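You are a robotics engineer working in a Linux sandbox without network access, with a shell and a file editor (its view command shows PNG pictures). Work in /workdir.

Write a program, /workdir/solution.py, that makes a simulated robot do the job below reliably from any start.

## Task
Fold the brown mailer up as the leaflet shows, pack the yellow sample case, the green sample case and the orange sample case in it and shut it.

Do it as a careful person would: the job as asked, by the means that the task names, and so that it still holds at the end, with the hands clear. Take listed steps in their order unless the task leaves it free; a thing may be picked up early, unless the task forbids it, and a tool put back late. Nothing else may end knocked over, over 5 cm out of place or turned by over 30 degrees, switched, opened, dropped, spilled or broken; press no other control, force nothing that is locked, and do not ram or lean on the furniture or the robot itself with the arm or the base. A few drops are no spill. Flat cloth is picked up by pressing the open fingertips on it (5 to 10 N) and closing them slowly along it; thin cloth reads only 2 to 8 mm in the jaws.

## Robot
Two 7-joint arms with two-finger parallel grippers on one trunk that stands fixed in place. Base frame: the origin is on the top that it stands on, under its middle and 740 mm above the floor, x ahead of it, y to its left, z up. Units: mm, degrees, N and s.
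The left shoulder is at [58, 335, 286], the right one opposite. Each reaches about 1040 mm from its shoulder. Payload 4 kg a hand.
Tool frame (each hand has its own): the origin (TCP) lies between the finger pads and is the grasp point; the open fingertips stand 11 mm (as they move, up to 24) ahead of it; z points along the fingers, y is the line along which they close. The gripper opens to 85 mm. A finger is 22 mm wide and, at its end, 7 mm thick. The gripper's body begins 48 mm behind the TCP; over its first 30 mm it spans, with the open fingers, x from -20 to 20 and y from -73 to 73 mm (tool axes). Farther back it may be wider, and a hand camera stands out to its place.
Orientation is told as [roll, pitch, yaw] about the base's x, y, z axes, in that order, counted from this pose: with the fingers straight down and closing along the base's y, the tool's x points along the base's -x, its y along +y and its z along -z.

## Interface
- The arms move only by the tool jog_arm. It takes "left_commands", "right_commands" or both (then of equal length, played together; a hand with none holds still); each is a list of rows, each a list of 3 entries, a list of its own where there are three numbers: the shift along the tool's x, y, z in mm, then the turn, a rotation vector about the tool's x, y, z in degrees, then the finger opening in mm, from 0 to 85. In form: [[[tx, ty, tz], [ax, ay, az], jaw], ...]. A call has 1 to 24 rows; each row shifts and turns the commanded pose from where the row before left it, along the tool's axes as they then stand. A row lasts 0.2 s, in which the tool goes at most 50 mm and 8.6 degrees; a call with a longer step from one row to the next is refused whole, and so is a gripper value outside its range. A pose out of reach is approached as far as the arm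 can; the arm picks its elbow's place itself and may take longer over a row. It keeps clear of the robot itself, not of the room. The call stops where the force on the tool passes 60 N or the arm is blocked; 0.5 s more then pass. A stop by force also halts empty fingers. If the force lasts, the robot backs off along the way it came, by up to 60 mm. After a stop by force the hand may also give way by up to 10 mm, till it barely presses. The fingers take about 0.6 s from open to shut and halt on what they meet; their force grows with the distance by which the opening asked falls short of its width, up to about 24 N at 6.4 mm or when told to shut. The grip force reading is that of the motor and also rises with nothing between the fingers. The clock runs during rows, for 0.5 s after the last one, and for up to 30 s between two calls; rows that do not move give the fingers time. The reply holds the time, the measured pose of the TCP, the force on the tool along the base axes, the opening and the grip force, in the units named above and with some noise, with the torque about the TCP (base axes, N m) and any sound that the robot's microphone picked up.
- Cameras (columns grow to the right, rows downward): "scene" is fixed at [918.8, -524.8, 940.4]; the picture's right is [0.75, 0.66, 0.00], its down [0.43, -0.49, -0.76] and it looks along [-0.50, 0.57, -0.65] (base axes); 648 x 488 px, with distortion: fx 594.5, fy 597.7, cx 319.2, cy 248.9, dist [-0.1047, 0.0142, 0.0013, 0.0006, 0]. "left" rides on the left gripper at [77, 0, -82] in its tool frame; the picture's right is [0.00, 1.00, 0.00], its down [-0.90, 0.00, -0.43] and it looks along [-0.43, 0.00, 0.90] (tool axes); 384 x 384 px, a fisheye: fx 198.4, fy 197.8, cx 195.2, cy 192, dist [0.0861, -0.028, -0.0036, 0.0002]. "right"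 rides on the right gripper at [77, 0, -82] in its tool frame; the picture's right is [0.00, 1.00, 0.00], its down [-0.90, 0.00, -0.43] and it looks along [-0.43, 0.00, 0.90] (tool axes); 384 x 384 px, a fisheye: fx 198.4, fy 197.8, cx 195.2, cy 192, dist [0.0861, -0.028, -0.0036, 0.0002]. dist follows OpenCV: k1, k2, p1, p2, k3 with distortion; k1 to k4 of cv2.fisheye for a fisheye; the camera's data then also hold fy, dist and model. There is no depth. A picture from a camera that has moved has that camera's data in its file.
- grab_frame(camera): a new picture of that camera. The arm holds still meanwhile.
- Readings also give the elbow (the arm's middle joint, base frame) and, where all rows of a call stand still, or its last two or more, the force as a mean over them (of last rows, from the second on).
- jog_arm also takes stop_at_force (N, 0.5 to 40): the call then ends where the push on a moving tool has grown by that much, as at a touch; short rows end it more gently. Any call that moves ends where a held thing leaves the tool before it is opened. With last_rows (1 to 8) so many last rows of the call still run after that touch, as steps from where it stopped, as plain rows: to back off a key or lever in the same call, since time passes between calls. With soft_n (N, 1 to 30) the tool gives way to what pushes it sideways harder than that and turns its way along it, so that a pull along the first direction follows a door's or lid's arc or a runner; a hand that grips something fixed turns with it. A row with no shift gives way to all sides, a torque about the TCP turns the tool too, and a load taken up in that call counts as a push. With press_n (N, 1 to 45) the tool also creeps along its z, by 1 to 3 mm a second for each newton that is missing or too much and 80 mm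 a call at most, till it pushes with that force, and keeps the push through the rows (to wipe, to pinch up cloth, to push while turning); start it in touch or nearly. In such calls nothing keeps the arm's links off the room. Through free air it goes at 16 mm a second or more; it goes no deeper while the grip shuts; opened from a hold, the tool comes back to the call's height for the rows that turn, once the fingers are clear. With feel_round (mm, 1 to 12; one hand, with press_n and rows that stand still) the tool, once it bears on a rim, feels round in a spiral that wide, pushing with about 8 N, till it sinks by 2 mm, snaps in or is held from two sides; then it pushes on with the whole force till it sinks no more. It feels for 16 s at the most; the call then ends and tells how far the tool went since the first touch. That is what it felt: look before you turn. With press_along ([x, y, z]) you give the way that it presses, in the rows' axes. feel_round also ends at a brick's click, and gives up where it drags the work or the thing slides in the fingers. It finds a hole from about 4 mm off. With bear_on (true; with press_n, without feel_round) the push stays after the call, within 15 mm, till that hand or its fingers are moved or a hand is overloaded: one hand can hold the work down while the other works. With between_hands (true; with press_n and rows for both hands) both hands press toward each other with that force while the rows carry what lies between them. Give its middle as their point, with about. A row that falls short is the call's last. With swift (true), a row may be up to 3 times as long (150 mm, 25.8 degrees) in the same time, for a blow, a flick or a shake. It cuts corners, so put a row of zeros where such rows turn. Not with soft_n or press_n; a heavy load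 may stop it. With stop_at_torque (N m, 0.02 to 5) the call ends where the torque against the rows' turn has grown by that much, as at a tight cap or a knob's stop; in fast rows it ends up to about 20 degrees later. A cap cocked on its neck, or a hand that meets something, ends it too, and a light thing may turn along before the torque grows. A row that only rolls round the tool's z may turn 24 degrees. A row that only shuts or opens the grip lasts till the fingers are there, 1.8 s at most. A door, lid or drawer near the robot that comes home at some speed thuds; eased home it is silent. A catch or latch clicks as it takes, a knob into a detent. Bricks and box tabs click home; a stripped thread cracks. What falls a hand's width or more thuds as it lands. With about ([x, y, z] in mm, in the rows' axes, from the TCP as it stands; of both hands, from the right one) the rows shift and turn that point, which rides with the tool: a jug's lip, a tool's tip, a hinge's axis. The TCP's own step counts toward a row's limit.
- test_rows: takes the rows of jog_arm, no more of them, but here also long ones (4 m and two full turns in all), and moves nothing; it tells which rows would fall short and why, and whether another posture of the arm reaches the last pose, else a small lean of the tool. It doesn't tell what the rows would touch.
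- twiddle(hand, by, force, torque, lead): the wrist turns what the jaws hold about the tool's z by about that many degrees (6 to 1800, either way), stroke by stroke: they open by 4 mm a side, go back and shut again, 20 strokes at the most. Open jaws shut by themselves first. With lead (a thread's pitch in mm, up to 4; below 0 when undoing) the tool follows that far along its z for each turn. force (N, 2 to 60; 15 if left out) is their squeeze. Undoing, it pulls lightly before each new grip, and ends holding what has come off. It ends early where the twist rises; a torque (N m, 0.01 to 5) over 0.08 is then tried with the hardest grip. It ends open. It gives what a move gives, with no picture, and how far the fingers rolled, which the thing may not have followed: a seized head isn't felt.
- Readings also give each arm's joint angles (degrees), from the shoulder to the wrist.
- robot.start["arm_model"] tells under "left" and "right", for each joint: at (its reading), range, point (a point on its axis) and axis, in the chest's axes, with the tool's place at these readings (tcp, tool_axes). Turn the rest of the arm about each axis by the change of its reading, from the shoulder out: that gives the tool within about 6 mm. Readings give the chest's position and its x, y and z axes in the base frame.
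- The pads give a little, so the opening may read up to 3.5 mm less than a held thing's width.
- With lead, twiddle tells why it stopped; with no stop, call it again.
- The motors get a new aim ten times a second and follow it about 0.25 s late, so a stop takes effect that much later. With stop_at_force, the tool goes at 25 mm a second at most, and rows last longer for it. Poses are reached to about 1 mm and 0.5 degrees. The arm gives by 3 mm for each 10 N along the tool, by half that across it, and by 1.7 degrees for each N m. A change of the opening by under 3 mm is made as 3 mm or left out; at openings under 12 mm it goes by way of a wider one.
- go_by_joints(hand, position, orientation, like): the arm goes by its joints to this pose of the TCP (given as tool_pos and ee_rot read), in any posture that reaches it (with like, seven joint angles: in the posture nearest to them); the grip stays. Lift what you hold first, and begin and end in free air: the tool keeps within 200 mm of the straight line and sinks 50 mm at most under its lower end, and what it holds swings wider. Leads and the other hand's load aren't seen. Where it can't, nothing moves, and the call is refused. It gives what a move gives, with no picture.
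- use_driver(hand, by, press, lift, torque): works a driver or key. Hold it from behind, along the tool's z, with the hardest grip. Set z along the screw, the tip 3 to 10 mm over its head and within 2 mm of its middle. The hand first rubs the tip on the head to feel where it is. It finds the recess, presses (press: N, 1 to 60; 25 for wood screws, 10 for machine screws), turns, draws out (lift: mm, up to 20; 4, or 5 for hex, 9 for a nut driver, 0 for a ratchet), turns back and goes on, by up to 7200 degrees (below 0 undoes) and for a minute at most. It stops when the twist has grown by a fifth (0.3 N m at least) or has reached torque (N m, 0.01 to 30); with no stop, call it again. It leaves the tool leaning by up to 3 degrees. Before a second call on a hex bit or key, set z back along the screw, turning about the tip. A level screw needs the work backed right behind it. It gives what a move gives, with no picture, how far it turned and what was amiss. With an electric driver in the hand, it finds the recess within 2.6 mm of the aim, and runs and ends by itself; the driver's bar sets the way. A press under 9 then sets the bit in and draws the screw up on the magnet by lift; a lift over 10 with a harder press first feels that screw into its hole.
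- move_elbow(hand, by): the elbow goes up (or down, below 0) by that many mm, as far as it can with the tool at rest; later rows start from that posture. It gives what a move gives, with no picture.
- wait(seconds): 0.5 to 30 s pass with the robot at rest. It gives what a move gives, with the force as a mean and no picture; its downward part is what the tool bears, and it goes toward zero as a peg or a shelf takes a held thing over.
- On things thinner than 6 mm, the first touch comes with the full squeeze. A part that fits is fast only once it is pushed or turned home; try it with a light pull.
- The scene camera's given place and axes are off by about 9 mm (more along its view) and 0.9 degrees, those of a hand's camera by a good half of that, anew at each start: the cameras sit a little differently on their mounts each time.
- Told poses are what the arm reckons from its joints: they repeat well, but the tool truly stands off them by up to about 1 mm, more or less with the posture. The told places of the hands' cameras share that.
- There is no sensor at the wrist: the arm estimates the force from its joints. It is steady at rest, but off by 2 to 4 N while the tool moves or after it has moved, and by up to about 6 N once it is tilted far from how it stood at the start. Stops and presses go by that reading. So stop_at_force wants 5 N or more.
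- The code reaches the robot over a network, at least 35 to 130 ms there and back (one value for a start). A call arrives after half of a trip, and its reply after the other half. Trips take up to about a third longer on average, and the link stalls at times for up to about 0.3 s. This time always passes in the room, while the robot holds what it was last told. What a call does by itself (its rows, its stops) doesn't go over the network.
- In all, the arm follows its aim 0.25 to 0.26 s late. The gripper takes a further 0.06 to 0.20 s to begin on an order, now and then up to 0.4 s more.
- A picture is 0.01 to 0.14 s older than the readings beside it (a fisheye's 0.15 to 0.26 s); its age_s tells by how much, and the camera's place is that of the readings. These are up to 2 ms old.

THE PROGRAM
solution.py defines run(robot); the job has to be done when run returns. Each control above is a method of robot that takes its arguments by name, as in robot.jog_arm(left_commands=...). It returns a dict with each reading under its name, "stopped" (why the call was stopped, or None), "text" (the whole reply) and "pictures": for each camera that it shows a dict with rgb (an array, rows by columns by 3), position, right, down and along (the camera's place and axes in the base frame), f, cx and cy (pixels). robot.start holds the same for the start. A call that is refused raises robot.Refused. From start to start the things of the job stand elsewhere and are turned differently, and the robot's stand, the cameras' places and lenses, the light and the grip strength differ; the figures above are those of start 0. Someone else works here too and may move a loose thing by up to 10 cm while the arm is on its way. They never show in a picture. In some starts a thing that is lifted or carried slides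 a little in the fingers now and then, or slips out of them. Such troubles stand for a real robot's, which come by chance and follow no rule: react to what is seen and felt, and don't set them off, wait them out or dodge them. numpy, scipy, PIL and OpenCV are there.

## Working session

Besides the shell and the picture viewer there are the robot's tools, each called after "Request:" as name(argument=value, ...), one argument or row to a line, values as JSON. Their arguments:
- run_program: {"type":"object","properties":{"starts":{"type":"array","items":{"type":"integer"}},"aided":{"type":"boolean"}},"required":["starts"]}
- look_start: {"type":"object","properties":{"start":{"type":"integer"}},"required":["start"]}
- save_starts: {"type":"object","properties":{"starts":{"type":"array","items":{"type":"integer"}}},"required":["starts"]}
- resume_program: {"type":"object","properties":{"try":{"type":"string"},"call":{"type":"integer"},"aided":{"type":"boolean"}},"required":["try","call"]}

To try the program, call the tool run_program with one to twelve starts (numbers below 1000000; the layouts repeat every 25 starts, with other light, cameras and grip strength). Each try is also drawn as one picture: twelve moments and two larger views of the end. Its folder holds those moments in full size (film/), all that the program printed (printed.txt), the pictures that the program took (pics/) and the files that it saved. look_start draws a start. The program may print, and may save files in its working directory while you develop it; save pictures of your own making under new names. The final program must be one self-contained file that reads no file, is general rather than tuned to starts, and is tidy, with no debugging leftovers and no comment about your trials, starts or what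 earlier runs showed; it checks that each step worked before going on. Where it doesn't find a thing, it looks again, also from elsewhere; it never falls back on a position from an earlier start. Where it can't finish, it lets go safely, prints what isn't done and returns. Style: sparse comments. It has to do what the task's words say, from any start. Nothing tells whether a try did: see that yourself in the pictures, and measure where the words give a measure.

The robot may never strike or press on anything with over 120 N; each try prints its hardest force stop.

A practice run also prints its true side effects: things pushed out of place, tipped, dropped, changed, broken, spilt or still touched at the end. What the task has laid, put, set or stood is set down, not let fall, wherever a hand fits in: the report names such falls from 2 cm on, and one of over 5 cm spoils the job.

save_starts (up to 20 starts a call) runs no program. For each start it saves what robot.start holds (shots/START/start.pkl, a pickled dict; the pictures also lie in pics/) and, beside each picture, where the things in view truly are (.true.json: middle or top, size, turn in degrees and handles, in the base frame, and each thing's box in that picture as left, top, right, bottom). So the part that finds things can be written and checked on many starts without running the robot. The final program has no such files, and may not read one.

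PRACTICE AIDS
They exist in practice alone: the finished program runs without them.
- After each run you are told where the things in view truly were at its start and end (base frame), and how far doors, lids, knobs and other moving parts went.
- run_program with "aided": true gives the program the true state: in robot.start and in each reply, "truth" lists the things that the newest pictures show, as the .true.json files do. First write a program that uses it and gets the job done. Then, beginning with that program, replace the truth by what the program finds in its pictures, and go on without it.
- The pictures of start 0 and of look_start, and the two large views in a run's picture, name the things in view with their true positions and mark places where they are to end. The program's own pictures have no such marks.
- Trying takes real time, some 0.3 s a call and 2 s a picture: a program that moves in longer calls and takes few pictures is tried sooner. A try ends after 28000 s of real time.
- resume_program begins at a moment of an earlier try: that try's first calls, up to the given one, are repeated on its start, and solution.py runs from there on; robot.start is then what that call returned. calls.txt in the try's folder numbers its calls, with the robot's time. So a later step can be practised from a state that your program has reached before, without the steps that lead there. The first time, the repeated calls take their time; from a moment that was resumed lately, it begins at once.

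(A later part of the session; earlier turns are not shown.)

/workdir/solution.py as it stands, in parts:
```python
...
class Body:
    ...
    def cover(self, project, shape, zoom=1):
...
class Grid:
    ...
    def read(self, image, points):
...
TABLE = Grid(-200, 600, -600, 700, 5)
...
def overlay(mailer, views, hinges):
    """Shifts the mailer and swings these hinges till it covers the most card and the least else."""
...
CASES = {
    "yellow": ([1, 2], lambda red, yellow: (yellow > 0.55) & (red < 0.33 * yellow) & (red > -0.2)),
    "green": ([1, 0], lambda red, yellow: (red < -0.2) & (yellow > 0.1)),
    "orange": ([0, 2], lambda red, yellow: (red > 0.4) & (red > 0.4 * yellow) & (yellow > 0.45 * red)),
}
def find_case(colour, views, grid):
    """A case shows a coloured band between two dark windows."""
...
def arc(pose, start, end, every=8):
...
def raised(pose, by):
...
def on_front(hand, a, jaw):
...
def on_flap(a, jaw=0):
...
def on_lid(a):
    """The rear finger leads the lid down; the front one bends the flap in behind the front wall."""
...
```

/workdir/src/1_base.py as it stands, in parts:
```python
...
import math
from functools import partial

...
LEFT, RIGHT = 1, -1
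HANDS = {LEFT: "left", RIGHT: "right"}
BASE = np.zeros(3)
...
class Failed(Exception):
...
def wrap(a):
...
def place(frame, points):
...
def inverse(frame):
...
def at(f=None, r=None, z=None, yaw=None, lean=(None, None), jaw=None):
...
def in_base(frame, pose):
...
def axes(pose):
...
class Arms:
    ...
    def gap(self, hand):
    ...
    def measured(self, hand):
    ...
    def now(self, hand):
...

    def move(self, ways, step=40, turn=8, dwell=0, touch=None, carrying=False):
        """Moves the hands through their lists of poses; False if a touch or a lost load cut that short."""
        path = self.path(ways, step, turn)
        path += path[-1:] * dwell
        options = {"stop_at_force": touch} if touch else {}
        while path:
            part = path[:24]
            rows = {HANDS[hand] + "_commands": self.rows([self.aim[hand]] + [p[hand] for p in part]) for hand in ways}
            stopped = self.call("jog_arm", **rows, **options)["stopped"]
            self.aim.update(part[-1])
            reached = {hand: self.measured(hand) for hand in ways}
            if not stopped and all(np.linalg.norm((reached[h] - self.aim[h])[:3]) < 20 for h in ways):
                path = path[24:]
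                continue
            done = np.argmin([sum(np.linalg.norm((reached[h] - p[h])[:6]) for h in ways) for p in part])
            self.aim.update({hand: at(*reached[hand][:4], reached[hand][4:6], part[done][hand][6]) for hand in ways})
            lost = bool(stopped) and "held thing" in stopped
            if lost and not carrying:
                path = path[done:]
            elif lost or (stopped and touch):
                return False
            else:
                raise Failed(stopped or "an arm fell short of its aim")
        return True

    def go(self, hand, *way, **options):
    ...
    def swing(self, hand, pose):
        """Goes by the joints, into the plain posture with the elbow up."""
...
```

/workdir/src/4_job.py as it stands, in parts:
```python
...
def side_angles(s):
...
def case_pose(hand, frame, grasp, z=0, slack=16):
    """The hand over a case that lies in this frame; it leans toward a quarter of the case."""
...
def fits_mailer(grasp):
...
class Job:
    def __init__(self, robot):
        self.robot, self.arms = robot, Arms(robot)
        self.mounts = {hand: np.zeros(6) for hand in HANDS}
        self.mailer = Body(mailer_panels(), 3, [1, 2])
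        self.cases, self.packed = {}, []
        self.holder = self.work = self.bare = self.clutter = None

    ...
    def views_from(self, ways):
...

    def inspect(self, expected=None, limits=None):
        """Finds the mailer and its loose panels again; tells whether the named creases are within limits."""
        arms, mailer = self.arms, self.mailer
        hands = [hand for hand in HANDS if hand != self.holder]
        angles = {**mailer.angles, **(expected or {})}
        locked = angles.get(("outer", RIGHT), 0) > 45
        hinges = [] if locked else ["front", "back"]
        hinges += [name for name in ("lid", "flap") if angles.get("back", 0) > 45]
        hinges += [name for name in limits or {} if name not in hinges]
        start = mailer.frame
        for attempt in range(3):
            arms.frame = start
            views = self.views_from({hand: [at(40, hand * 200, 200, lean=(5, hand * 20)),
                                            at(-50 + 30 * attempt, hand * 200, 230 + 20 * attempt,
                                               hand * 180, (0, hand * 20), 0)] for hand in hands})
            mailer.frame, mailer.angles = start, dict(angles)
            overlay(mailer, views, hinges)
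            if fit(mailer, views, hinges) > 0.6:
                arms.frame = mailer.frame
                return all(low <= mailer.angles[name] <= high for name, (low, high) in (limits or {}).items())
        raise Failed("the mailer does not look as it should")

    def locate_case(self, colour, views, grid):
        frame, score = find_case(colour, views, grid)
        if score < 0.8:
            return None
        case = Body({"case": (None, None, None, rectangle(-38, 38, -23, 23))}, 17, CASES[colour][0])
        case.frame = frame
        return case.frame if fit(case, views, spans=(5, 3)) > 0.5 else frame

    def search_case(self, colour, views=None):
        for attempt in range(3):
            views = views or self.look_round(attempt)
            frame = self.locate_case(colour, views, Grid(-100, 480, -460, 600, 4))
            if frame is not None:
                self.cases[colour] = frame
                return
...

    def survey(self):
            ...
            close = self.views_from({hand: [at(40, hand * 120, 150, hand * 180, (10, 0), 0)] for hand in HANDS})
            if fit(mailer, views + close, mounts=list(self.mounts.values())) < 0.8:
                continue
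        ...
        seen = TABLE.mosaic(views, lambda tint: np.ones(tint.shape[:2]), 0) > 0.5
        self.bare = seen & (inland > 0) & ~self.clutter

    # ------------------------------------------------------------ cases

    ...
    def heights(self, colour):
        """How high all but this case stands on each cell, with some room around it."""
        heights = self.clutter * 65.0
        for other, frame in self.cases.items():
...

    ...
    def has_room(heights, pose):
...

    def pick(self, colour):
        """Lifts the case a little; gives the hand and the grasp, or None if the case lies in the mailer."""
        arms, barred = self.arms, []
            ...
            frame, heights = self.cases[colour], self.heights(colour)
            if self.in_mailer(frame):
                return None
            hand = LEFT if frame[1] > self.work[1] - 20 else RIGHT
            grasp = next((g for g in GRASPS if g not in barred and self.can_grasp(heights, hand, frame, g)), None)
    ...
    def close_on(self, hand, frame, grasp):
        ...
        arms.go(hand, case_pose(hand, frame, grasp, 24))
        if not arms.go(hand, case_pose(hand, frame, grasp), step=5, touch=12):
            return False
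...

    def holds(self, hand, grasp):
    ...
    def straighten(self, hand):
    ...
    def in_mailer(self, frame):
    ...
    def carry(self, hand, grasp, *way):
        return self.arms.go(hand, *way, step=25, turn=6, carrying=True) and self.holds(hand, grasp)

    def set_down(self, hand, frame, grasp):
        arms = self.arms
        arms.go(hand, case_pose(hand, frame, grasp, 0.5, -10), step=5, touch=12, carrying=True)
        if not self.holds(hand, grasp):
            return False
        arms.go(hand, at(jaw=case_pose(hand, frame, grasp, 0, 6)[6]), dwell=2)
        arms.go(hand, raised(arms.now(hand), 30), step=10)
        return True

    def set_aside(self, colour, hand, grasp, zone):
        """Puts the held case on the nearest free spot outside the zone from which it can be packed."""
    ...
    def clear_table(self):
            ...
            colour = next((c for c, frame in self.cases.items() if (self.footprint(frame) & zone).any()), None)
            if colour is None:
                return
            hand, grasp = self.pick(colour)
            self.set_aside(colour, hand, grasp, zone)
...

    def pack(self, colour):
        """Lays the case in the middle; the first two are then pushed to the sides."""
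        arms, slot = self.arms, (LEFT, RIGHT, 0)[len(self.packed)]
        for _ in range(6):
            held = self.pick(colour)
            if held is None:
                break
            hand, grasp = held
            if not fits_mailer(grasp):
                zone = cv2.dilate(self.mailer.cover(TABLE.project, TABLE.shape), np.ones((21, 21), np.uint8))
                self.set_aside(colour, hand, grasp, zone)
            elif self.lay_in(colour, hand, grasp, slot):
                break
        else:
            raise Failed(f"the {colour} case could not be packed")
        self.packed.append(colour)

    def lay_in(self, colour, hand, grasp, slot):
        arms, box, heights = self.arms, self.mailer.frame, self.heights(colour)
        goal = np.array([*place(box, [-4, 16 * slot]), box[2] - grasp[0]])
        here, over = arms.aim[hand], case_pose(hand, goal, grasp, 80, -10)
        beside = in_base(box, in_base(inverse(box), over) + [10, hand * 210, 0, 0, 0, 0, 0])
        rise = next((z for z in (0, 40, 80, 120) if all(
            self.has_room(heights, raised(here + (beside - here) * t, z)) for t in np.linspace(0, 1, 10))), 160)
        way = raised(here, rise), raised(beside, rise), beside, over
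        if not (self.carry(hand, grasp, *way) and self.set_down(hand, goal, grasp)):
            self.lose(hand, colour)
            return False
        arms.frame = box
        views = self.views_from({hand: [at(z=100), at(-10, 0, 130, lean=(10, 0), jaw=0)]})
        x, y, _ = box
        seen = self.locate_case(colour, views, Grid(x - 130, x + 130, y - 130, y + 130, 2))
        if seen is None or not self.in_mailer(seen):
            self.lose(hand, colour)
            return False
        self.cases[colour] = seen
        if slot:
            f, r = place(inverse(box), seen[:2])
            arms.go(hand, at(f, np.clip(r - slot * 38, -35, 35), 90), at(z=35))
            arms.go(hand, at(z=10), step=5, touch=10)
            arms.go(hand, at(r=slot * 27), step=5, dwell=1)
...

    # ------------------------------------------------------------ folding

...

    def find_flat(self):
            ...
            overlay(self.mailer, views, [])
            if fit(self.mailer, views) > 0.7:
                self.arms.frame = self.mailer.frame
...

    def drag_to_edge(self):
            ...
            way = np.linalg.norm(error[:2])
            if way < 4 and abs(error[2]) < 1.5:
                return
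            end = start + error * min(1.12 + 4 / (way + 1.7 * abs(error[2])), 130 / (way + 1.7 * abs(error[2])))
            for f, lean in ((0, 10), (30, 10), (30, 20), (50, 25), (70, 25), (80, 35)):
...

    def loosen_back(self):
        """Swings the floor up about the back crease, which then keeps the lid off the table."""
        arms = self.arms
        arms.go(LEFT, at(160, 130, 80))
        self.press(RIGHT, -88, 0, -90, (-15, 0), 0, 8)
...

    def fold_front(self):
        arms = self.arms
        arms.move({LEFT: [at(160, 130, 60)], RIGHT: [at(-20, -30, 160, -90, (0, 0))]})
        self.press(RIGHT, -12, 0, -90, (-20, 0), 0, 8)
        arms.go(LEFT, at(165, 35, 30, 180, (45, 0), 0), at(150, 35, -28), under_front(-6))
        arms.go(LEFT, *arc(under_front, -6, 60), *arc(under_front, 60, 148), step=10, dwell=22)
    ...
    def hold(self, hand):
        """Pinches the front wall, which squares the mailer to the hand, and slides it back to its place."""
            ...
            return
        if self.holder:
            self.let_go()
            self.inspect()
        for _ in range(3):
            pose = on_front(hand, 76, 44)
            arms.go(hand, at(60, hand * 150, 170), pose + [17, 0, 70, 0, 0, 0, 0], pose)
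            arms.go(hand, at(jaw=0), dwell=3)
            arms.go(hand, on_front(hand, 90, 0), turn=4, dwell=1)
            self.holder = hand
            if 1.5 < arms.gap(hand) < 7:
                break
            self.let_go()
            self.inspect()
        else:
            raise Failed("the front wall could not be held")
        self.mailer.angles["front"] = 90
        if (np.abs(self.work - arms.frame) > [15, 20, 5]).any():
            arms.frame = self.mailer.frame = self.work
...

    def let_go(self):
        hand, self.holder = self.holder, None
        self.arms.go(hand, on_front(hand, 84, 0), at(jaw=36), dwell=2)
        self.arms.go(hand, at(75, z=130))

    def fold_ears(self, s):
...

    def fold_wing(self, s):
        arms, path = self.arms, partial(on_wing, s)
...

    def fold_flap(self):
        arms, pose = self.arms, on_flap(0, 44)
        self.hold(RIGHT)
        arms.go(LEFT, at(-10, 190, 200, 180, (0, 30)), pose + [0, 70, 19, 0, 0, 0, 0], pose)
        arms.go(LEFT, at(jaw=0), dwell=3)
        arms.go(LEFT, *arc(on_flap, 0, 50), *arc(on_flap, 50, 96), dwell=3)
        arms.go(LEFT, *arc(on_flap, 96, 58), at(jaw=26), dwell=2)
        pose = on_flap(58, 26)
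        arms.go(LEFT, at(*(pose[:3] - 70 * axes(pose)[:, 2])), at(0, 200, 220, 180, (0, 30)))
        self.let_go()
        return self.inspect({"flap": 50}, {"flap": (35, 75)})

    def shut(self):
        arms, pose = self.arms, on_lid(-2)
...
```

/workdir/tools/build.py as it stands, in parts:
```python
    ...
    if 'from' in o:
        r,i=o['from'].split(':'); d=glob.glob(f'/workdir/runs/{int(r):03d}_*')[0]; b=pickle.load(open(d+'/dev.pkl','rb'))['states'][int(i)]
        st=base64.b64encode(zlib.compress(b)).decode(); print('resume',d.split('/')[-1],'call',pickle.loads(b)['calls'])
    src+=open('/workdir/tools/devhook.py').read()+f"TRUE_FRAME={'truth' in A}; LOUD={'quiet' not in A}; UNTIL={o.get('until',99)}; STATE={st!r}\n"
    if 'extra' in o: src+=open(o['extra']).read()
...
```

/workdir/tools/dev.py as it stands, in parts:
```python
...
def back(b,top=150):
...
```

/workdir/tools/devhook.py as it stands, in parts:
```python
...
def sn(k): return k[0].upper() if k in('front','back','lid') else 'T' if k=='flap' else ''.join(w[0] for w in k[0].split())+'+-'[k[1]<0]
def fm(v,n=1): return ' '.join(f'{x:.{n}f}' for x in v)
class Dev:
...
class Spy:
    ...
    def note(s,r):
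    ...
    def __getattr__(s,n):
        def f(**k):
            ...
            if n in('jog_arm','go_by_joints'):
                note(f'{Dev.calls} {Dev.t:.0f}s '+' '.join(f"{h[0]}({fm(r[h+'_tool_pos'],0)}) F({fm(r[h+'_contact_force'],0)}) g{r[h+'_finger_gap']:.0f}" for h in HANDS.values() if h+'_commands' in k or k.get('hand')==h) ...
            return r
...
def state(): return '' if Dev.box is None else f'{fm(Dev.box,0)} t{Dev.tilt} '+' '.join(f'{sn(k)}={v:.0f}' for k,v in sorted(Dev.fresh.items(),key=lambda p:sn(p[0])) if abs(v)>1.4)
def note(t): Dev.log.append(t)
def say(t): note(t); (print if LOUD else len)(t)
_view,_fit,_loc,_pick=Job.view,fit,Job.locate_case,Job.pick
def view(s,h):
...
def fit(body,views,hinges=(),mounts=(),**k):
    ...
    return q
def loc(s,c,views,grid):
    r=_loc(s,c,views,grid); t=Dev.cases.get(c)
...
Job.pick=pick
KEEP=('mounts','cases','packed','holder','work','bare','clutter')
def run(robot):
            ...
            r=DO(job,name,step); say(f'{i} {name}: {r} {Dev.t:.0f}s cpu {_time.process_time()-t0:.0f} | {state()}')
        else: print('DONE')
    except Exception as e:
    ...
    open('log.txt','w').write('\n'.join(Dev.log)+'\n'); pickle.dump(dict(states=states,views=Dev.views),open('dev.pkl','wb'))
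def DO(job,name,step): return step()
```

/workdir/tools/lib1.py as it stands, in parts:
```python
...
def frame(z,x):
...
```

```bash
cd /workdir; python3 - <<'E'
p='src/4_job.py'; s=open(p).read()
def rep(a,b,cnt=1):
    global s
    assert s.count(a)>=1,a
    s=s.replace(a,b) if cnt==0 else s.replace(a,b,cnt)
def between(a,b,new):
    global s
    i=s.index(a); j=s.index(b,i) if b else len(s); s=s[:i]+new+s[j:]

between('    def inspect(','    def search_case','''    def inspect(self, expected=None, limits=None, hands=HANDS):
        """Finds the mailer and its loose panels again; tells whether the named creases are within limits."""
        arms, mailer = self.arms, self.mailer
        angles = {**mailer.angles, **(expected or {})}
        locked = angles.get(("outer", RIGHT), 0) > 45
        hinges = [] if locked else ["front", "back"]
        hinges += [name for name in ("lid", "flap") if angles.get("back", 0) > 45]
        hinges += [name for name in limits or {} if name not in hinges]
        start = mailer.frame
        for attempt in range(3):
            arms.frame = start
            views = self.views_from({hand: [at(40, hand * 200, 200, lean=(5, hand * 20)),
                                            at(-50 + 30 * attempt, hand * 200, 230 + 20 * attempt,
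                                               hand * 180, (0, hand * 20), 0)]
                                     for hand in hands if hand != self.holder})
            mailer.frame, mailer.angles = start, dict(angles)
            overlay(mailer, views, hinges)
            if fit(mailer, views, hinges) > 0.6:
                arms.frame = mailer.frame
                return all(low <= mailer.angles[name] <= high for name, (low, high) in (limits or {}).items())
        mailer.frame, mailer.angles = start, angles
        raise Failed("the mailer does not look as it should")

    def look_in(self, hand):
        """Where the cases lie in the mailer, as f and r."""
        box = self.arms.frame = self.mailer.frame
        view, = self.views_from({hand: [at(z=110), at(0, 0, 130, hand * 180, (12, 0), 0)]})
        found = {colour: find_band(colour, view, box, 20) for colour in CASES}
        return {colour: spot for colour, spot in found.items() if spot is not None}

''')
rep('self.locate_case(','find_case(',0)
rep('list(self.mounts.values())) < 0.8','list(self.mounts.values())) < 0.65')
rep('''        self.bare = seen & (inland > 0) & ~self.clutter
''','''        self.bare = seen & (inland > 0) & ~self.clutter
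        return True
''')
rep('self.clutter * 65.0','self.clutter * 42.0')
rep('''    def set_down(self, hand, frame, grasp):
        arms = self.arms
        arms.go(hand, case_pose(hand, frame, grasp, 0.5, -10), step=5, touch=12, carrying=True)
        if not self.holds(hand, grasp):
            return False
        arms.go(hand, at(jaw=case_pose(hand, frame, grasp, 0, 6)[6]), dwell=2)
''','''    def set_down(self, hand, frame, grasp, floor=0):
        arms = self.arms
        arms.go(hand, case_pose(hand, frame, grasp, floor - 0.5, -10), step=5, touch=12, carrying=True)
        if not self.holds(hand, grasp):
            return False
        arms.go(hand, at(jaw=case_pose(hand, frame, grasp, 0, 5)[6]), dwell=2)
''')
rep('''            if colour is None:
                return
''','''            if colour is None:
                return True
''')
between('    def pack(','    # ------------------------------------------------------------ folding','''    def pack(self, colour):
        """Lays the case in the middle; the first two are then pushed to the sides."""
        if self.holder:
            self.let_go()
        slot = (LEFT, RIGHT, 0)[list(CASES).index(colour)]
        for _ in range(6):
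            if self.in_mailer(self.cases[colour]):
                hand = slot or LEFT
            else:
                hand, grasp = self.pick(colour)
                if not fits_mailer(grasp):
                    zone = cv2.dilate(self.mailer.cover(TABLE.project, TABLE.shape), np.ones((21, 21), np.uint8))
                    self.set_aside(colour, hand, grasp, zone)
                    continue
                self.lay_in(colour, hand, grasp, slot)
            done = self.stow(colour, hand, slot)
            self.arms.go(hand, at(z=110), at(30, hand * 200, 180))
            self.straighten(hand)
            if done:
                return True
            self.search_case(colour)
        return False

    def lay_in(self, colour, hand, grasp, slot):
        arms, box = self.arms, self.mailer.frame
        self.inspect(hands=[-hand])
        if (np.abs(self.mailer.frame - box) < [7, 7, 3]).all():
            self.mailer.frame = box
        arms.frame, box, heights = BASE, self.mailer.frame, self.heights(colour)
        goal = np.array([*place(box, [-6, 16 * slot]), box[2] - grasp[0]])
        here, over = arms.aim[hand], case_pose(hand, goal, grasp, 80, -10)
        beside = in_base(box, in_base(inverse(box), over) + [10, hand * 210, 0, 0, 0, 0, 0])
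        rise = next((z for z in (0, 40, 80, 120) if all(
            self.has_room(heights, raised(here + (beside - here) * t, z)) for t in np.linspace(0, 1, 10))), 160)
        if self.carry(hand, grasp, raised(here, rise), raised(beside, rise), beside, over):
            # The case may have slid along the fingers.
            band = find_band(colour, *self.views_from({hand: [over]}), goal, 97)
            if band is not None:
                goal[:2] = place(goal, [-np.clip(band[0], -20, 20), 0])
            if self.carry(hand, grasp, case_pose(hand, goal, grasp, 80, -10), case_pose(hand, goal, grasp, 40, -10)):
                self.set_down(hand, goal, grasp, 3)

    def stow(self, colour, hand, slot):
        """Pushes the case to its side of the mailer; False if it is not in there."""
        arms = self.arms
        for _ in range(3):
            spot = self.look_in(hand).get(colour)
            if spot is None:
                return False
            f, r = spot
            self.cases[colour] = np.array([*place(arms.frame, spot), arms.frame[2]])
            if r * slot > 52 or not slot:
                return True
            arms.go(hand, at(f, np.clip(r - slot * 37, -40, 40), 90), at(z=35))
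            arms.go(hand, at(z=10), step=5, touch=10)
            arms.go(hand, at(r=slot * 23), step=5, dwell=1)
            arms.go(hand, at(r=slot * 18))
        return False

    def close_up(self):
        """Draws the outer cases inward by their tops, so that the lid's wings pass outside them."""
        arms = self.arms
        spots = self.look_in(LEFT)
        for _ in range(3):
            if len(spots) < len(CASES) or max(abs(r) for _, r in spots.values()) < 52:
                break
            pose = partial(pressing, np.mean([f for f, _ in spots.values()]) - 8, 0, 180, (16, 0))
            arms.go(LEFT, raised(pose(85, 0), 80), raised(pose(85, 0), 27))
            arms.go(LEFT, *[raised(pose(jaw, 3), 17) for jaw in np.linspace(85, 57, 8)], step=3, dwell=1)
            spots = self.look_in(LEFT)
        arms.go(LEFT, at(30, 200, 180))
        self.inspect()
        return len(spots) == len(CASES) and all(f < 9 and abs(r) < 58 for f, r in spots.values())

''')
rep('''        """Lifts the case a little; gives the hand and the grasp, or None if the case lies in the mailer."""''','''        """Lifts the case a little; gives the hand and the grasp."""''')
rep('''            if self.in_mailer(frame):
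                return None
''','''            if self.in_mailer(frame):
                raise Failed(f"the {colour} case fell into the mailer")
''')
rep('fit(self.mailer, views) > 0.7','fit(self.mailer, views) > 0.6')
rep('''            if way < 4 and abs(error[2]) < 1.5:
                return
''','''            if way < 4 and abs(error[2]) < 1.5:
                return True
''')
rep('''    def loosen_back(self):
        """Swings the floor up about the back crease, which then keeps the lid off the table."""
        arms = self.arms
''','''    def is_off(self, f, r, turn):
        return (np.abs(self.work - self.mailer.frame) > [f, r, turn]).any()

    def loosen_back(self):
        """Swings the floor up about the back crease, which then keeps the lid off the table."""
        arms = self.arms
        if self.is_off(12, 40, 5):
            self.drag_to_edge()
''')
rep('''    def fold_front(self):
        arms = self.arms
''','''    def fold_front(self):
        arms = self.arms
        if self.is_off(15, 40, 6):
            self.drag_to_edge()
''')
rep('''        if self.holder:
            self.let_go()
            self.inspect()
        for _ in range(3):''','''        if self.holder:
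            self.let_go()
        for _ in range(3):''')
rep('''                break
            self.let_go()
            self.inspect()
''','''                break
            self.let_go()
''')
rep('if (np.abs(self.work - arms.frame) > [15, 20, 5]).any():','if self.is_off(15, 20, 5):')
rep('''    def let_go(self):
        hand, self.holder = self.holder, None
        self.arms.go(hand, on_front(hand, 84, 0), at(jaw=36), dwell=2)
        self.arms.go(hand, at(75, z=130))
''','''    def let_go(self, expected=None, limits=None):
        hand, self.holder = self.holder, None
        self.arms.go(hand, on_front(hand, 84, 0), at(jaw=36), dwell=2)
        self.arms.go(hand, at(75, z=130))
        return self.inspect(expected, limits)
''')
between('''        for _ in range(3):
            arms.go(s, at(0, s * 89''','    def fold_wing','''        for _ in range(3):
            arms.go(s, at(0, s * 89, 9, jaw=20), at(0, s * 94.5, 9, jaw=0), step=3, dwell=5)
            arms.go(s, at(jaw=26), at(z=85))
            arms.go(s, at(0, s * 94, 76, lean=(10, 0), jaw=0), dwell=2)
            arms.go(s, at(z=61), step=3, dwell=2)
            arms.go(s, at(z=110))
            if "click" in arms.heard:
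                return self.inspect({**side_angles(s), "back": 89}, {("outer", s): (75, 105)})
            arms.go(s, at(0, s * 85, 90, jaw=50), at(z=30))
        arms.go(s, at(z=110))
        return self.inspect(side_angles(s), {name: (75, 105) for name in side_angles(s)})

''')
between('    def fold_flap(','    def shut(','''    def fold_flap(self):
        self.hold(RIGHT)
        arms, start = self.arms, self.mailer.angles.get("flap", 0)
        pose = on_flap(start, 44)
        arms.go(LEFT, at(-10, 190, 200, 180, (0, 30)), pose + [0, 70, 19, 0, 0, 0, 0], pose)
        arms.go(LEFT, at(jaw=0), dwell=3)
        arms.go(LEFT, *arc(on_flap, start, 96), dwell=3)
        arms.go(LEFT, *arc(on_flap, 96, 58), at(jaw=26), dwell=2)
        pose = on_flap(58, 26)
        arms.go(LEFT, at(*(pose[:3] - 70 * axes(pose)[:, 2])), at(0, 200, 220, 180, (0, 30)))
        return self.let_go({"flap": 50}, {"flap": (35, 90)})

''')
between('    def shut(',None,'''    def tuck(self):
        """The right hand backs the mailer while the left leads the flap in."""
        arms, pose = self.arms, on_lid(-2)
        arms.go(RIGHT, at(20, -200, 240, lean=(0, 0), jaw=0))
        arms.swing(RIGHT, at(-110, -130, 200, 0, (-10, 0), 0))
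        arms.go(RIGHT, at(-100, 0, 130, 0, (-30, 0), 60), at(-90, z=52))
        arms.go(RIGHT, at(-65), step=5)
        arms.go(LEFT, at(20, 150, 250, 270, (0, 10), pose[6]), raised(pose, 40))
        arms.go(LEFT, *arc(on_lid, -2, 64, 3), step=8, turn=4)
        arms.go(LEFT, *arc(on_lid, 64, 90, 3), step=8, turn=4, touch=12, dwell=3)
        arms.go(LEFT, at(z=130), at(30, 150, 170))
        arms.go(RIGHT, at(-100), at(z=130), at(-110, -130, 200, lean=(-10, 0)))
        self.straighten(RIGHT)
        return self.inspect({"lid": 80, "flap": 98}, {"lid": (66, 96)})

    def press_shut(self):
        arms = self.arms
        arms.go(LEFT, at(32, 0, 150, 180, (5, 0), 0), at(z=100))
        arms.go(LEFT, at(z=64), step=4, touch=12, dwell=8)
        down = arms.measured(LEFT)[2] < 69
        arms.go(LEFT, at(z=150))
        return self.inspect({"lid": 80}, {"lid": (84, 96)}) and down

    # ------------------------------------------------------------ all of it

    def withdraw(self):
        """Sets down what a hand holds, opens it and draws it back."""
        arms, self.holder = self.arms, None
        arms.frame = BASE
        for hand in HANDS:
            with suppress(Failed, self.robot.Refused):
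                if arms.gap(hand) > 40 and arms.gap(hand) > arms.aim[hand][6] + 6:
                    arms.go(hand, at(z=6), step=5, touch=8)
                arms.go(hand, at(jaw=min(85, arms.gap(hand) + 14)), dwell=2)
                pose = arms.now(hand)
                if pose[2] < 260:
                    arms.go(hand, at(*(pose[:3] - 60 * axes(pose)[:, 2])), at(z=280))

    def attempt(self, step):
        """Gives None once the step has worked, else what went wrong last."""
        trouble = None
        for _ in range(3):
            try:
                if trouble and self.bare is not None:
                    for hand in HANDS:
                        self.straighten(hand)
                    self.inspect()
                if step():
                    return None
                trouble = "it did not come out right"
            except (Failed, self.robot.Refused) as error:
                trouble = str(error)
            self.withdraw()
        return trouble

    def steps(self):
        yield "look the table over", self.survey
        yield "move cases out of the way", self.clear_table
        yield "slide the blank to the table's edge", self.drag_to_edge
        yield "loosen the back crease", self.loosen_back
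        yield "fold the front wall", self.fold_front
        yield "fold the back wall", self.fold_back
        for s in (LEFT, RIGHT):
            yield f"fold the {HANDS[s]} ears", partial(self.fold_ears, s)
        yield "square the back wall", partial(self.square_back, RIGHT)
        for s in (RIGHT, LEFT):
            yield f"lock the {HANDS[s]} side wall", partial(self.fold_side, s)
        for colour in CASES:
            yield f"pack the {colour} case", partial(self.pack, colour)
        yield "close the cases up", self.close_up
        for s in (RIGHT, LEFT):
            yield f"fold the {HANDS[s]} wing", partial(self.fold_wing, s)
        yield "bend the flap", self.fold_flap
        yield "tuck the flap in", self.tuck
        yield "press the lid shut", self.press_shut


def run(robot):
    job = Job(robot)
    steps = list(job.steps())
    for index, (name, step) in enumerate(steps):
        trouble = job.attempt(step)
        if trouble:
            print(f"Could not {name}: {trouble}. Not done:", "; ".join(name for name, _ in steps[index:]))
            return
    print("The mailer is folded, packed and shut.")
''')
rep('self.cases, self.packed = {}, []','self.cases = {}')
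open(p,'w').write(s)

p='src/1_base.py'; s=open(p).read()
rep('from functools import partial','from contextlib import suppress\nfrom functools import partial')
open(p,'w').write(s)

p='tools/devhook.py'; s=open(p).read()
rep('Job.locate_case,Job.pick','find_case,Job.pick')
between('def loc(','def pick(','''def find_case(c,views,grid):
    r=_loc(c,views,grid); t=Dev.cases.get(c)
    say(f'  {c} v{views[0].n} '+('None' if r is None else fm(r) if t is None else f'err {fm(r[:2]-t[:2])} {wrap(2*(r[2]-t[2]))/2:.1f}')+('' if t is None else f' true {fm(t,0)}'))
    return r
_band=find_band
def find_band(c,view,frame,z):
    r=_band(c,view,frame,z); t=Dev.cases.get(c)
    if r is not None: say(f'  band {c} v{view.n} {fm(r)}'+('' if t is None else f' true {fm(place(inverse(frame),t[:2]))} {wrap(2*(t[2]-frame[2]))/2:.0f} z{t[3]:.0f} t{t[4]:.0f}'))
    return r
''')
rep("'cases','packed',","'cases',")
rep("""        else: print('DONE')""","""            if r: print('GAVE UP',i,name,r); break
        else: print('DONE')""")
rep("def DO(job,name,step): return step()","""def DO(job,name,step):
    def f():
        try: r=step()
        except Exception as e: print(f'  ! {name} call {Dev.calls}: {e!r}'[:200]); note(traceback.format_exc()); raise
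        if not r: print(f'  ! {name} call {Dev.calls} False',{sn(k):round(v) for k,v in job.mailer.angles.items()},state())
        return r
    return job.attempt(f)""")
rep("""                note(f'{Dev.calls} {Dev.t:.0f}s '""","""                note(f'{Dev.calls} {Dev.t:.0f}s '""")
open(p,'w').write(s)
p='tools/build.py'; s=open(p).read()
rep("""d=glob.glob(f'/workdir/runs/{int(r):03d}_*')[0]""","""r,_,n=r.partition('/'); d=glob.glob(f'/workdir/runs/{int(r):03d}_start{n or "*"}')[0]""")
open(p,'w').write(s)
E
python3 tools/build.py quiet; python3 -m pyflakes solution.py 2>&1 | head
```

```text
python3.13: No module named pyflakes
```

```bash
cd /workdir; python3 - <<'E'
def rep(a,b,cnt=1):
    global s
    assert s.count(a)>=1,a
    s=s.replace(a,b) if cnt==0 else s.replace(a,b,cnt)
p='src/1_base.py'; s=open(p).read()
rep(', touch=None, carrying=False):',', touch=None):')
rep('False if a touch or a lost load cut that short','False if a touch cut that short')
rep('''            lost = bool(stopped) and "held thing" in stopped
            if lost and not carrying:
                path = path[done:]
            elif lost or (stopped and touch):
''','''            if stopped and "held thing" in stopped:
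                path = path[done:]
            elif stopped and touch:
''')
open(p,'w').write(s)
p='src/4_job.py'; s=open(p).read()
rep('''        return self.arms.go(hand, *way, step=25, turn=6, carrying=True) and self.holds(hand, grasp)
''','''        self.arms.go(hand, *way, step=25, turn=6)
        return self.holds(hand, grasp)
''')
rep(', touch=12, carrying=True)',', touch=12)')
rep('''                if trouble and self.bare is not None:
                    for hand in HANDS:
                        self.straighten(hand)
                    self.inspect()
''','''                if trouble and self.work is not None:
                    for hand in HANDS:
                        self.straighten(hand)
                    if self.mailer.angles or not self.is_off(12, 40, 5):
                        self.inspect()
''')
rep('at(z=64), step=4, touch=12, dwell=8','at(z=62), step=4, touch=12, dwell=8')
open(p,'w').write(s)
E
python3 tools/build.py quiet
```

```text
(no output)
```

Request:
run_program(
  starts=[0,14,15,5],
  aided=true,
)

```text
start 0: the program ran to its end; ended at 152 s after 84 calls; force stops 0; side effects: none; picture: runs/047_start0/film.png
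truly, at the start (base frame, mm): brown mailer middle [194.0, 156.0, 2.0], turned 113.0 degrees; yellow sample case middle [159.0, -75.0, 9.0], turned 76.0 degrees; brown mailer inside top [191.0, 154.0, 3.0], turned 113.0 degrees; green sample case middle [65.0, -137.0, 9.0], turned -60.0 degrees; orange sample case middle [317.0, 378.0, 9.0], turned -11.0 degrees; brown mailer left front ear middle [318.0, 79.0, 2.0], turned to -0.0 degrees (shut 90.0, open 0.0); brown mailer left inner wall middle [271.0, -28.0, 2.0], turned to -0.0 degrees (shut 90.0, open 0.0); brown mailer left wall top middle [258.0, 4.0, 2.0], turned to -0.0 degrees (shut 90.0, open 0.0); brown mailer left outer wall middle [245.0, 36.0, 2.0], turned to 0.0 degrees (shut 90.0, open 0.0); brown mailer front wall middle [273.0, 189.0, 2.0], turned to 0.0 degrees (shut 90.0, open 0.0); brown mailer left back ear middle [163.0, 14.0, 2.0], turned to 0.0 degrees (shut 90.0, open 0.0); brown mailer back wall middle [115.0, 123.0, 2.0], turned to 0.0 degrees (shut 90.0, open 0.0); brown mailer left lid wing middle [81.0, -11.0, 2.0], turned to 0.0 degrees (shut 90.0, open 0.0); brown mailer right front ear middle [226.0, 298.0, 2.0], turned to -0.0 degrees (shut 90.0, open 0.0)
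truly, at the end (base frame, mm): brown mailer middle [194.0, 156.0, 2.0], turned 113.0 degrees; yellow sample case middle [180.0, -160.0, 9.0], turned 76.0 degrees; brown mailer inside top [191.0, 155.0, 3.0], turned 113.0 degrees; green sample case middle [65.0, -137.0, 9.0], turned -60.0 degrees; orange sample case middle [340.0, 400.0, 9.0], turned -11.0 degrees; brown mailer left front ear middle [318.0, 79.0, 2.0], turned to -0.0 degrees (shut 90.0, open 0.0); brown mailer right front ear middle [226.0, 298.0, 2.0], turned to -0.0 degrees (shut 90.0, open 0.0); brown mailer left outer wall middle [245.0, 36.0, 2.0], turned to 0.0 degrees (shut 90.0, open 0.0); brown mailer front wall middle [273.0, 189.0, 2.0], turned to 0.1 degrees (shut 90.0, open 0.0); brown mailer right outer wall middle [144.0, 276.0, 2.0], turned to 0.0 degrees (shut 90.0, open 0.0); brown mailer left wall top middle [258.0, 4.0, 2.0], turned to -0.0 degrees (shut 90.0, open 0.0); brown mailer right wall top middle [130.0, 308.0, 2.0], turned to -0.0 degrees (shut 90.0, open 0.0); brown mailer left inner wall middle [271.0, -27.0, 2.0], turned to -0.0 degrees (shut 90.0, open 0.0); brown mailer right inner wall middle [117.0, 340.0, 2.0], turned to -0.0 degrees (shut 90.0, open 0.0); brown mailer left back ear middle [163.0, 14.0, 2.0], turned to 0.0 degrees (shut 90.0, open 0.0); brown mailer right back ear middle [71.0, 233.0, 2.0], turned to -0.0 degrees (shut 90.0, open 0.0)
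truly, parts that move: brown mailer left front ear turns from 90 (shut) to 0 (open) degrees: -0 at the start, -0.1 to -0 on the way, -0 at the end; brown mailer left inner wall turns from 90 (shut) to 0 (open) degrees: -0 at the start, -0 to -0 on the way, -0 at the end; brown mailer left wall top turns from 90 (shut) to 0 (open) degrees: -0 at the start, -0 to -0 on the way, -0 at the end; brown mailer left outer wall turns from 90 (shut) to 0 (open) degrees: 0 at the start, 0 to 0 on the way, 0 at the end; brown mailer front wall turns from 90 (shut) to 0 (open) degrees: 0 at the start, 0 to 0.1 on the way, 0.1 at the end; brown mailer left back ear turns from 90 (shut) to 0 (open) degrees: 0 at the start, 0 to 0 on the way, 0 at the end; brown mailer back wall turns from 90 (shut) to 0 (open) degrees: 0 at the start, 0 to 0 on the way, -0 at the end; brown mailer left lid wing turns from 90 (shut) to 0 (open) degrees: 0 at the start, 0 to 0 on the way, 0 at the end
  ! slide the blank to the table's edge call 52: Failed('an arm fell short of its aim')
  ! slide the blank to the table's edge call 65: Failed('an arm fell short of its aim')
  ! slide the blank to the table's edge call 79: Failed('an arm fell short of its aim')
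GAVE UP 2 slide the blank to the table's edge an arm fell short of its aim

start 14: the program ran to its end; ended at 154 s after 77 calls; force stops 0; side effects: none; picture: runs/047_start14/film.png
truly, at the start (base frame, mm): brown mailer middle [248.0, 141.0, 2.0], turned 62.0 degrees; yellow sample case middle [43.0, -202.0, 9.0], turned -82.0 degrees; brown mailer inside top [244.0, 142.0, 3.0], turned 62.0 degrees; green sample case middle [335.0, -124.0, 9.0], turned 111.0 degrees; orange sample case middle [221.0, 451.0, 9.0], turned 124.0 degrees; brown mailer front wall middle [323.0, 101.0, 2.0], turned to 0.0 degrees (shut 90.0, open 0.0); brown mailer left front ear middle [266.0, -4.0, 2.0], turned to -0.0 degrees (shut 90.0, open 0.0); brown mailer right inner wall middle [341.0, 316.0, 2.0], turned to 0.0 degrees (shut 90.0, open 0.0); brown mailer right wall top middle [325.0, 286.0, 2.0], turned to 0.0 degrees (shut 90.0, open 0.0); brown mailer right front ear middle [378.0, 206.0, 2.0], turned to -0.0 degrees (shut 90.0, open 0.0); brown mailer left outer wall middle [187.0, 26.0, 2.0], turned to -0.0 degrees (shut 90.0, open 0.0); brown mailer left wall top middle [170.0, -5.0, 2.0], turned to 0.0 degrees (shut 90.0, open 0.0); brown mailer right outer wall middle [308.0, 255.0, 2.0], turned to -0.0 degrees (shut 90.0, open 0.0); brown mailer left inner wall middle [154.0, -35.0, 2.0], turned to 0.0 degrees (shut 90.0, open 0.0); brown mailer right back ear middle [229.0, 285.0, 2.0], turned to 0.0 degrees (shut 90.0, open 0.0); brown mailer back wall middle [172.0, 181.0, 2.0], turned to -0.0 degrees (shut 90.0, open 0.0)
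truly, at the end (base frame, mm): brown mailer middle [311.0, 92.0, 36.0], turned 89.0 degrees; yellow sample case middle [43.0, -202.0, 9.0], turned -82.0 degrees; brown mailer inside top [307.0, 93.0, 35.0], turned 89.0 degrees; green sample case middle [340.0, -222.0, 9.0], turned 111.0 degrees; orange sample case middle [221.0, 451.0, 9.0], turned 124.0 degrees; brown mailer front wall middle [377.0, 91.0, 90.0], turned to 1.3 degrees (shut 90.0, open 0.0); brown mailer right front ear middle [378.0, 210.0, 90.0], turned to 0.0 degrees (shut 90.0, open 0.0); brown mailer left front ear middle [374.0, -27.0, 89.0], turned to 0.0 degrees (shut 90.0, open 0.0); brown mailer right outer wall middle [314.0, 222.0, 36.0], turned to 0.5 degrees (shut 90.0, open 0.0); brown mailer right wall top middle [314.0, 257.0, 36.0], turned to 0.4 degrees (shut 90.0, open 0.0); brown mailer left outer wall middle [309.0, -37.0, 36.0], turned to 0.6 degrees (shut 90.0, open 0.0); brown mailer right inner wall middle [314.0, 292.0, 37.0], turned to -0.0 degrees (shut 90.0, open 0.0); brown mailer back wall middle [238.0, 94.0, 2.0], turned to 38.6 degrees (shut 90.0, open 0.0); brown mailer lid middle [154.0, 95.0, 2.0], turned to 0.4 degrees (shut 90.0, open 0.0); brown mailer left wall top middle [308.0, -72.0, 37.0], turned to 0.5 degrees (shut 90.0, open 0.0); brown mailer left back ear middle [237.0, -25.0, 2.0], turned to 0.2 degrees (shut 90.0, open 0.0)
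truly, parts that move: brown mailer front wall turns from 90 (shut) to 0 (open) degrees: 0 at the start, 0 to 4.7 on the way, 1.3 at the end; brown mailer left front ear turns from 90 (shut) to 0 (open) degrees: -0 at the start, -0 to -0 on the way, 0 at the end; brown mailer right inner wall turns from 90 (shut) to 0 (open) degrees: 0 at the start, 0 to 0 on the way, -0 at the end; brown mailer right wall top turns from 90 (shut) to 0 (open) degrees: 0 at the start, 0 to 0.4 on the way, 0.4 at the end; brown mailer right front ear turns from 90 (shut) to 0 (open) degrees: -0 at the start, -0 to -0 on the way, 0 at the end; brown mailer left outer wall turns from 90 (shut) to 0 (open) degrees: -0 at the start, -0 to 0.6 on the way, 0.6 at the end; brown mailer left wall top turns from 90 (shut) to 0 (open) degrees: 0 at the start, 0 to 0.5 on the way, 0.5 at the end; brown mailer right outer wall turns from 90 (shut) to 0 (open) degrees: -0 at the start, -0 to 0.5 on the way, 0.5 at the end
  ! loosen the back crease call 65: Failed('an arm fell short of its aim')
GAVE UP 3 loosen the back crease an arm fell short of its aim

start 15: the program ran to its end; ended at 78 s after 42 calls; force stops 0; side effects: none; picture: runs/047_start15/film.png
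truly, at the start (base frame, mm): brown mailer middle [222.0, 9.0, 2.0], turned 64.0 degrees; yellow sample case middle [282.0, -253.0, 9.0], turned -178.0 degrees; brown mailer inside top [218.0, 11.0, 3.0], turned 64.0 degrees; green sample case middle [17.0, -118.0, 9.0], turned -20.0 degrees; orange sample case middle [240.0, 292.0, 9.0], turned -107.0 degrees; brown mailer right front ear middle [349.0, 79.0, 2.0], turned to -0.0 degrees (shut 90.0, open 0.0); brown mailer right inner wall middle [309.0, 188.0, 2.0], turned to 0.0 degrees (shut 90.0, open 0.0); brown mailer right wall top middle [294.0, 157.0, 2.0], turned to 0.0 degrees (shut 90.0, open 0.0); brown mailer right outer wall middle [279.0, 126.0, 2.0], turned to -0.0 degrees (shut 90.0, open 0.0); brown mailer front wall middle [298.0, -28.0, 2.0], turned to 0.0 degrees (shut 90.0, open 0.0); brown mailer left front ear middle [245.0, -134.0, 2.0], turned to -0.0 degrees (shut 90.0, open 0.0); brown mailer right back ear middle [198.0, 153.0, 2.0], turned to 0.0 degrees (shut 90.0, open 0.0); brown mailer left outer wall middle [165.0, -108.0, 2.0], turned to -0.0 degrees (shut 90.0, open 0.0); brown mailer left wall top middle [149.0, -139.0, 2.0], turned to 0.0 degrees (shut 90.0, open 0.0); brown mailer back wall middle [145.0, 47.0, 2.0], turned to -0.0 degrees (shut 90.0, open 0.0); brown mailer left inner wall middle [134.0, -170.0, 2.0], turned to 0.0 degrees (shut 90.0, open 0.0)
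truly, at the end (base frame, mm): brown mailer middle [222.0, 9.0, 2.0], turned 64.0 degrees; yellow sample case middle [282.0, -253.0, 9.0], turned -178.0 degrees; brown mailer inside top [218.0, 11.0, 3.0], turned 64.0 degrees; green sample case middle [17.0, -118.0, 9.0], turned -20.0 degrees; orange sample case middle [180.0, -299.0, 9.0], turned -107.0 degrees; rod knob middle [150.0, -430.0, 11.0], turned -90.0 degrees; red cord reel middle [260.0, -425.0, 15.0], turned 90.0 degrees; brown mailer left inner wall middle [134.0, -170.0, 2.0], turned to 0.0 degrees (shut 90.0, open 0.0); brown mailer left wall top middle [149.0, -139.0, 2.0], turned to 0.0 degrees (shut 90.0, open 0.0); brown mailer left front ear middle [245.0, -134.0, 2.0], turned to -0.0 degrees (shut 90.0, open 0.0); brown mailer left outer wall middle [165.0, -108.0, 2.0], turned to -0.0 degrees (shut 90.0, open 0.0); blue cord reel middle [230.0, -525.0, 15.0], turned 90.0 degrees; yellow cord reel middle [110.0, -520.0, 15.0], turned 90.0 degrees; brown mailer front wall middle [298.0, -28.0, 2.0], turned to 0.0 degrees (shut 90.0, open 0.0); brown mailer left back ear middle [94.0, -61.0, 2.0], turned to 0.0 degrees (shut 90.0, open 0.0); brown mailer right front ear middle [349.0, 79.0, 2.0], turned to -0.0 degrees (shut 90.0, open 0.0)
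truly, parts that move: brown mailer right front ear turns from 90 (shut) to 0 (open) degrees: -0 at the start, -0 to -0 on the way, -0 at the end; brown mailer right inner wall turns from 90 (shut) to 0 (open) degrees: 0 at the start, 0 to 0 on the way, 0 at the end; brown mailer right wall top turns from 90 (shut) to 0 (open) degrees: 0 at the start, 0 to 0 on the way, 0 at the end; brown mailer right outer wall turns from 90 (shut) to 0 (open) degrees: -0 at the start, -0 to -0 on the way, -0 at the end; brown mailer front wall turns from 90 (shut) to 0 (open) degrees: 0 at the start, 0 to 0 on the way, 0 at the end; brown mailer left front ear turns from 90 (shut) to 0 (open) degrees: -0 at the start, -0 to -0 on the way, -0 at the end; brown mailer right back ear turns from 90 (shut) to 0 (open) degrees: 0 at the start, 0 to 0 on the way, 0 at the end; brown mailer left outer wall turns from 90 (shut) to 0 (open) degrees: -0 at the start, -0 to -0 on the way, -0 at the end
  ! move cases out of the way call 31: Failed('an arm fell short of its aim')
GAVE UP 1 move cases out of the way an arm fell short of its aim

start 5: the program ran to its end; ended at 797 s after 371 calls; force stops 0; side effects: none; picture: runs/047_start5/film.png
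truly, at the start (base frame, mm): brown mailer middle [271.0, 22.0, 2.0], turned 77.0 degrees; yellow sample case middle [300.0, -273.0, 9.0], turned -11.0 degrees; brown mailer inside top [267.0, 23.0, 3.0], turned 77.0 degrees; green sample case middle [68.0, -224.0, 9.0], turned 120.0 degrees; orange sample case middle [155.0, 286.0, 9.0], turned 87.0 degrees; brown mailer right front ear middle [380.0, 117.0, 2.0], turned to -0.0 degrees (shut 90.0, open 0.0); brown mailer right wall top middle [309.0, 182.0, 2.0], turned to 0.0 degrees (shut 90.0, open 0.0); brown mailer right inner wall middle [317.0, 215.0, 2.0], turned to 0.0 degrees (shut 90.0, open 0.0); brown mailer left front ear middle [325.0, -113.0, 2.0], turned to -0.0 degrees (shut 90.0, open 0.0); brown mailer right outer wall middle [301.0, 148.0, 2.0], turned to -0.0 degrees (shut 90.0, open 0.0); brown mailer front wall middle [354.0, 2.0, 2.0], turned to 0.0 degrees (shut 90.0, open 0.0); red cord reel middle [260.0, -425.0, 15.0], turned 90.0 degrees; brown mailer left inner wall middle [224.0, -172.0, 2.0], turned to 0.0 degrees (shut 90.0, open 0.0); brown mailer left wall top middle [232.0, -139.0, 2.0], turned to 0.0 degrees (shut 90.0, open 0.0); brown mailer right back ear middle [217.0, 157.0, 2.0], turned to 0.0 degrees (shut 90.0, open 0.0); brown mailer left outer wall middle [241.0, -105.0, 2.0], turned to -0.0 degrees (shut 90.0, open 0.0)
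truly, at the end (base frame, mm): brown mailer left wall top middle [350.0, -3.0, 65.0], turned to 83.4 degrees (shut 90.0, open 0.0); brown mailer right wall top middle [345.0, 187.0, 65.0], turned to 84.2 degrees (shut 90.0, open 0.0); brown mailer left lid wing middle [348.0, 5.0, 39.0], turned to 89.1 degrees (shut 90.0, open 0.0); brown mailer left outer wall middle [350.0, -7.0, 33.0], turned to 89.6 degrees (shut 90.0, open 0.0); brown mailer right outer wall middle [345.0, 190.0, 33.0], turned to 89.6 degrees (shut 90.0, open 0.0); brown mailer right lid wing middle [344.0, 178.0, 39.0], turned to 91.8 degrees (shut 90.0, open 0.0); brown mailer left inner wall middle [349.0, 1.0, 34.0], turned to 95.9 degrees (shut 90.0, open 0.0); brown mailer right inner wall middle [345.0, 183.0, 34.0], turned to 95.1 degrees (shut 90.0, open 0.0); brown mailer lid middle [347.0, 92.0, 62.0], turned to 91.3 degrees (shut 90.0, open 0.0); brown mailer back wall middle [294.0, 91.0, 33.0], turned to 91.1 degrees (shut 90.0, open 0.0); brown mailer front wall middle [401.0, 93.0, 33.0], turned to 89.2 degrees (shut 90.0, open 0.0); red cord reel middle [260.0, -425.0, 15.0], turned 90.0 degrees; rod knob middle [150.0, -430.0, 11.0], turned -90.0 degrees
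truly, parts that move: brown mailer right front ear turns from 90 (shut) to 0 (open) degrees: -0 at the start, -11.2 to 159.8 on the way, 89.5 at the end; brown mailer right wall top turns from 90 (shut) to 0 (open) degrees: 0 at the start, 0 to 98.9 on the way, 84.2 at the end; brown mailer right inner wall turns from 90 (shut) to 0 (open) degrees: 0 at the start, -0.1 to 109.4 on the way, 95.1 at the end; brown mailer left front ear turns from 90 (shut) to 0 (open) degrees: -0 at the start, -11.2 to 155.5 on the way, 89.5 at the end; brown mailer right outer wall turns from 90 (shut) to 0 (open) degrees: -0 at the start, -0 to 90.4 on the way, 89.6 at the end; brown mailer front wall turns from 90 (shut) to 0 (open) degrees: 0 at the start, 0 to 140.3 on the way, 89.2 at the end; brown mailer left inner wall turns from 90 (shut) to 0 (open) degrees: 0 at the start, 0 to 109 on the way, 95.9 at the end; brown mailer left wall top turns from 90 (shut) to 0 (open) degrees: 0 at the start, -0.4 to 99 on the way, 83.4 at the end
DONE
```

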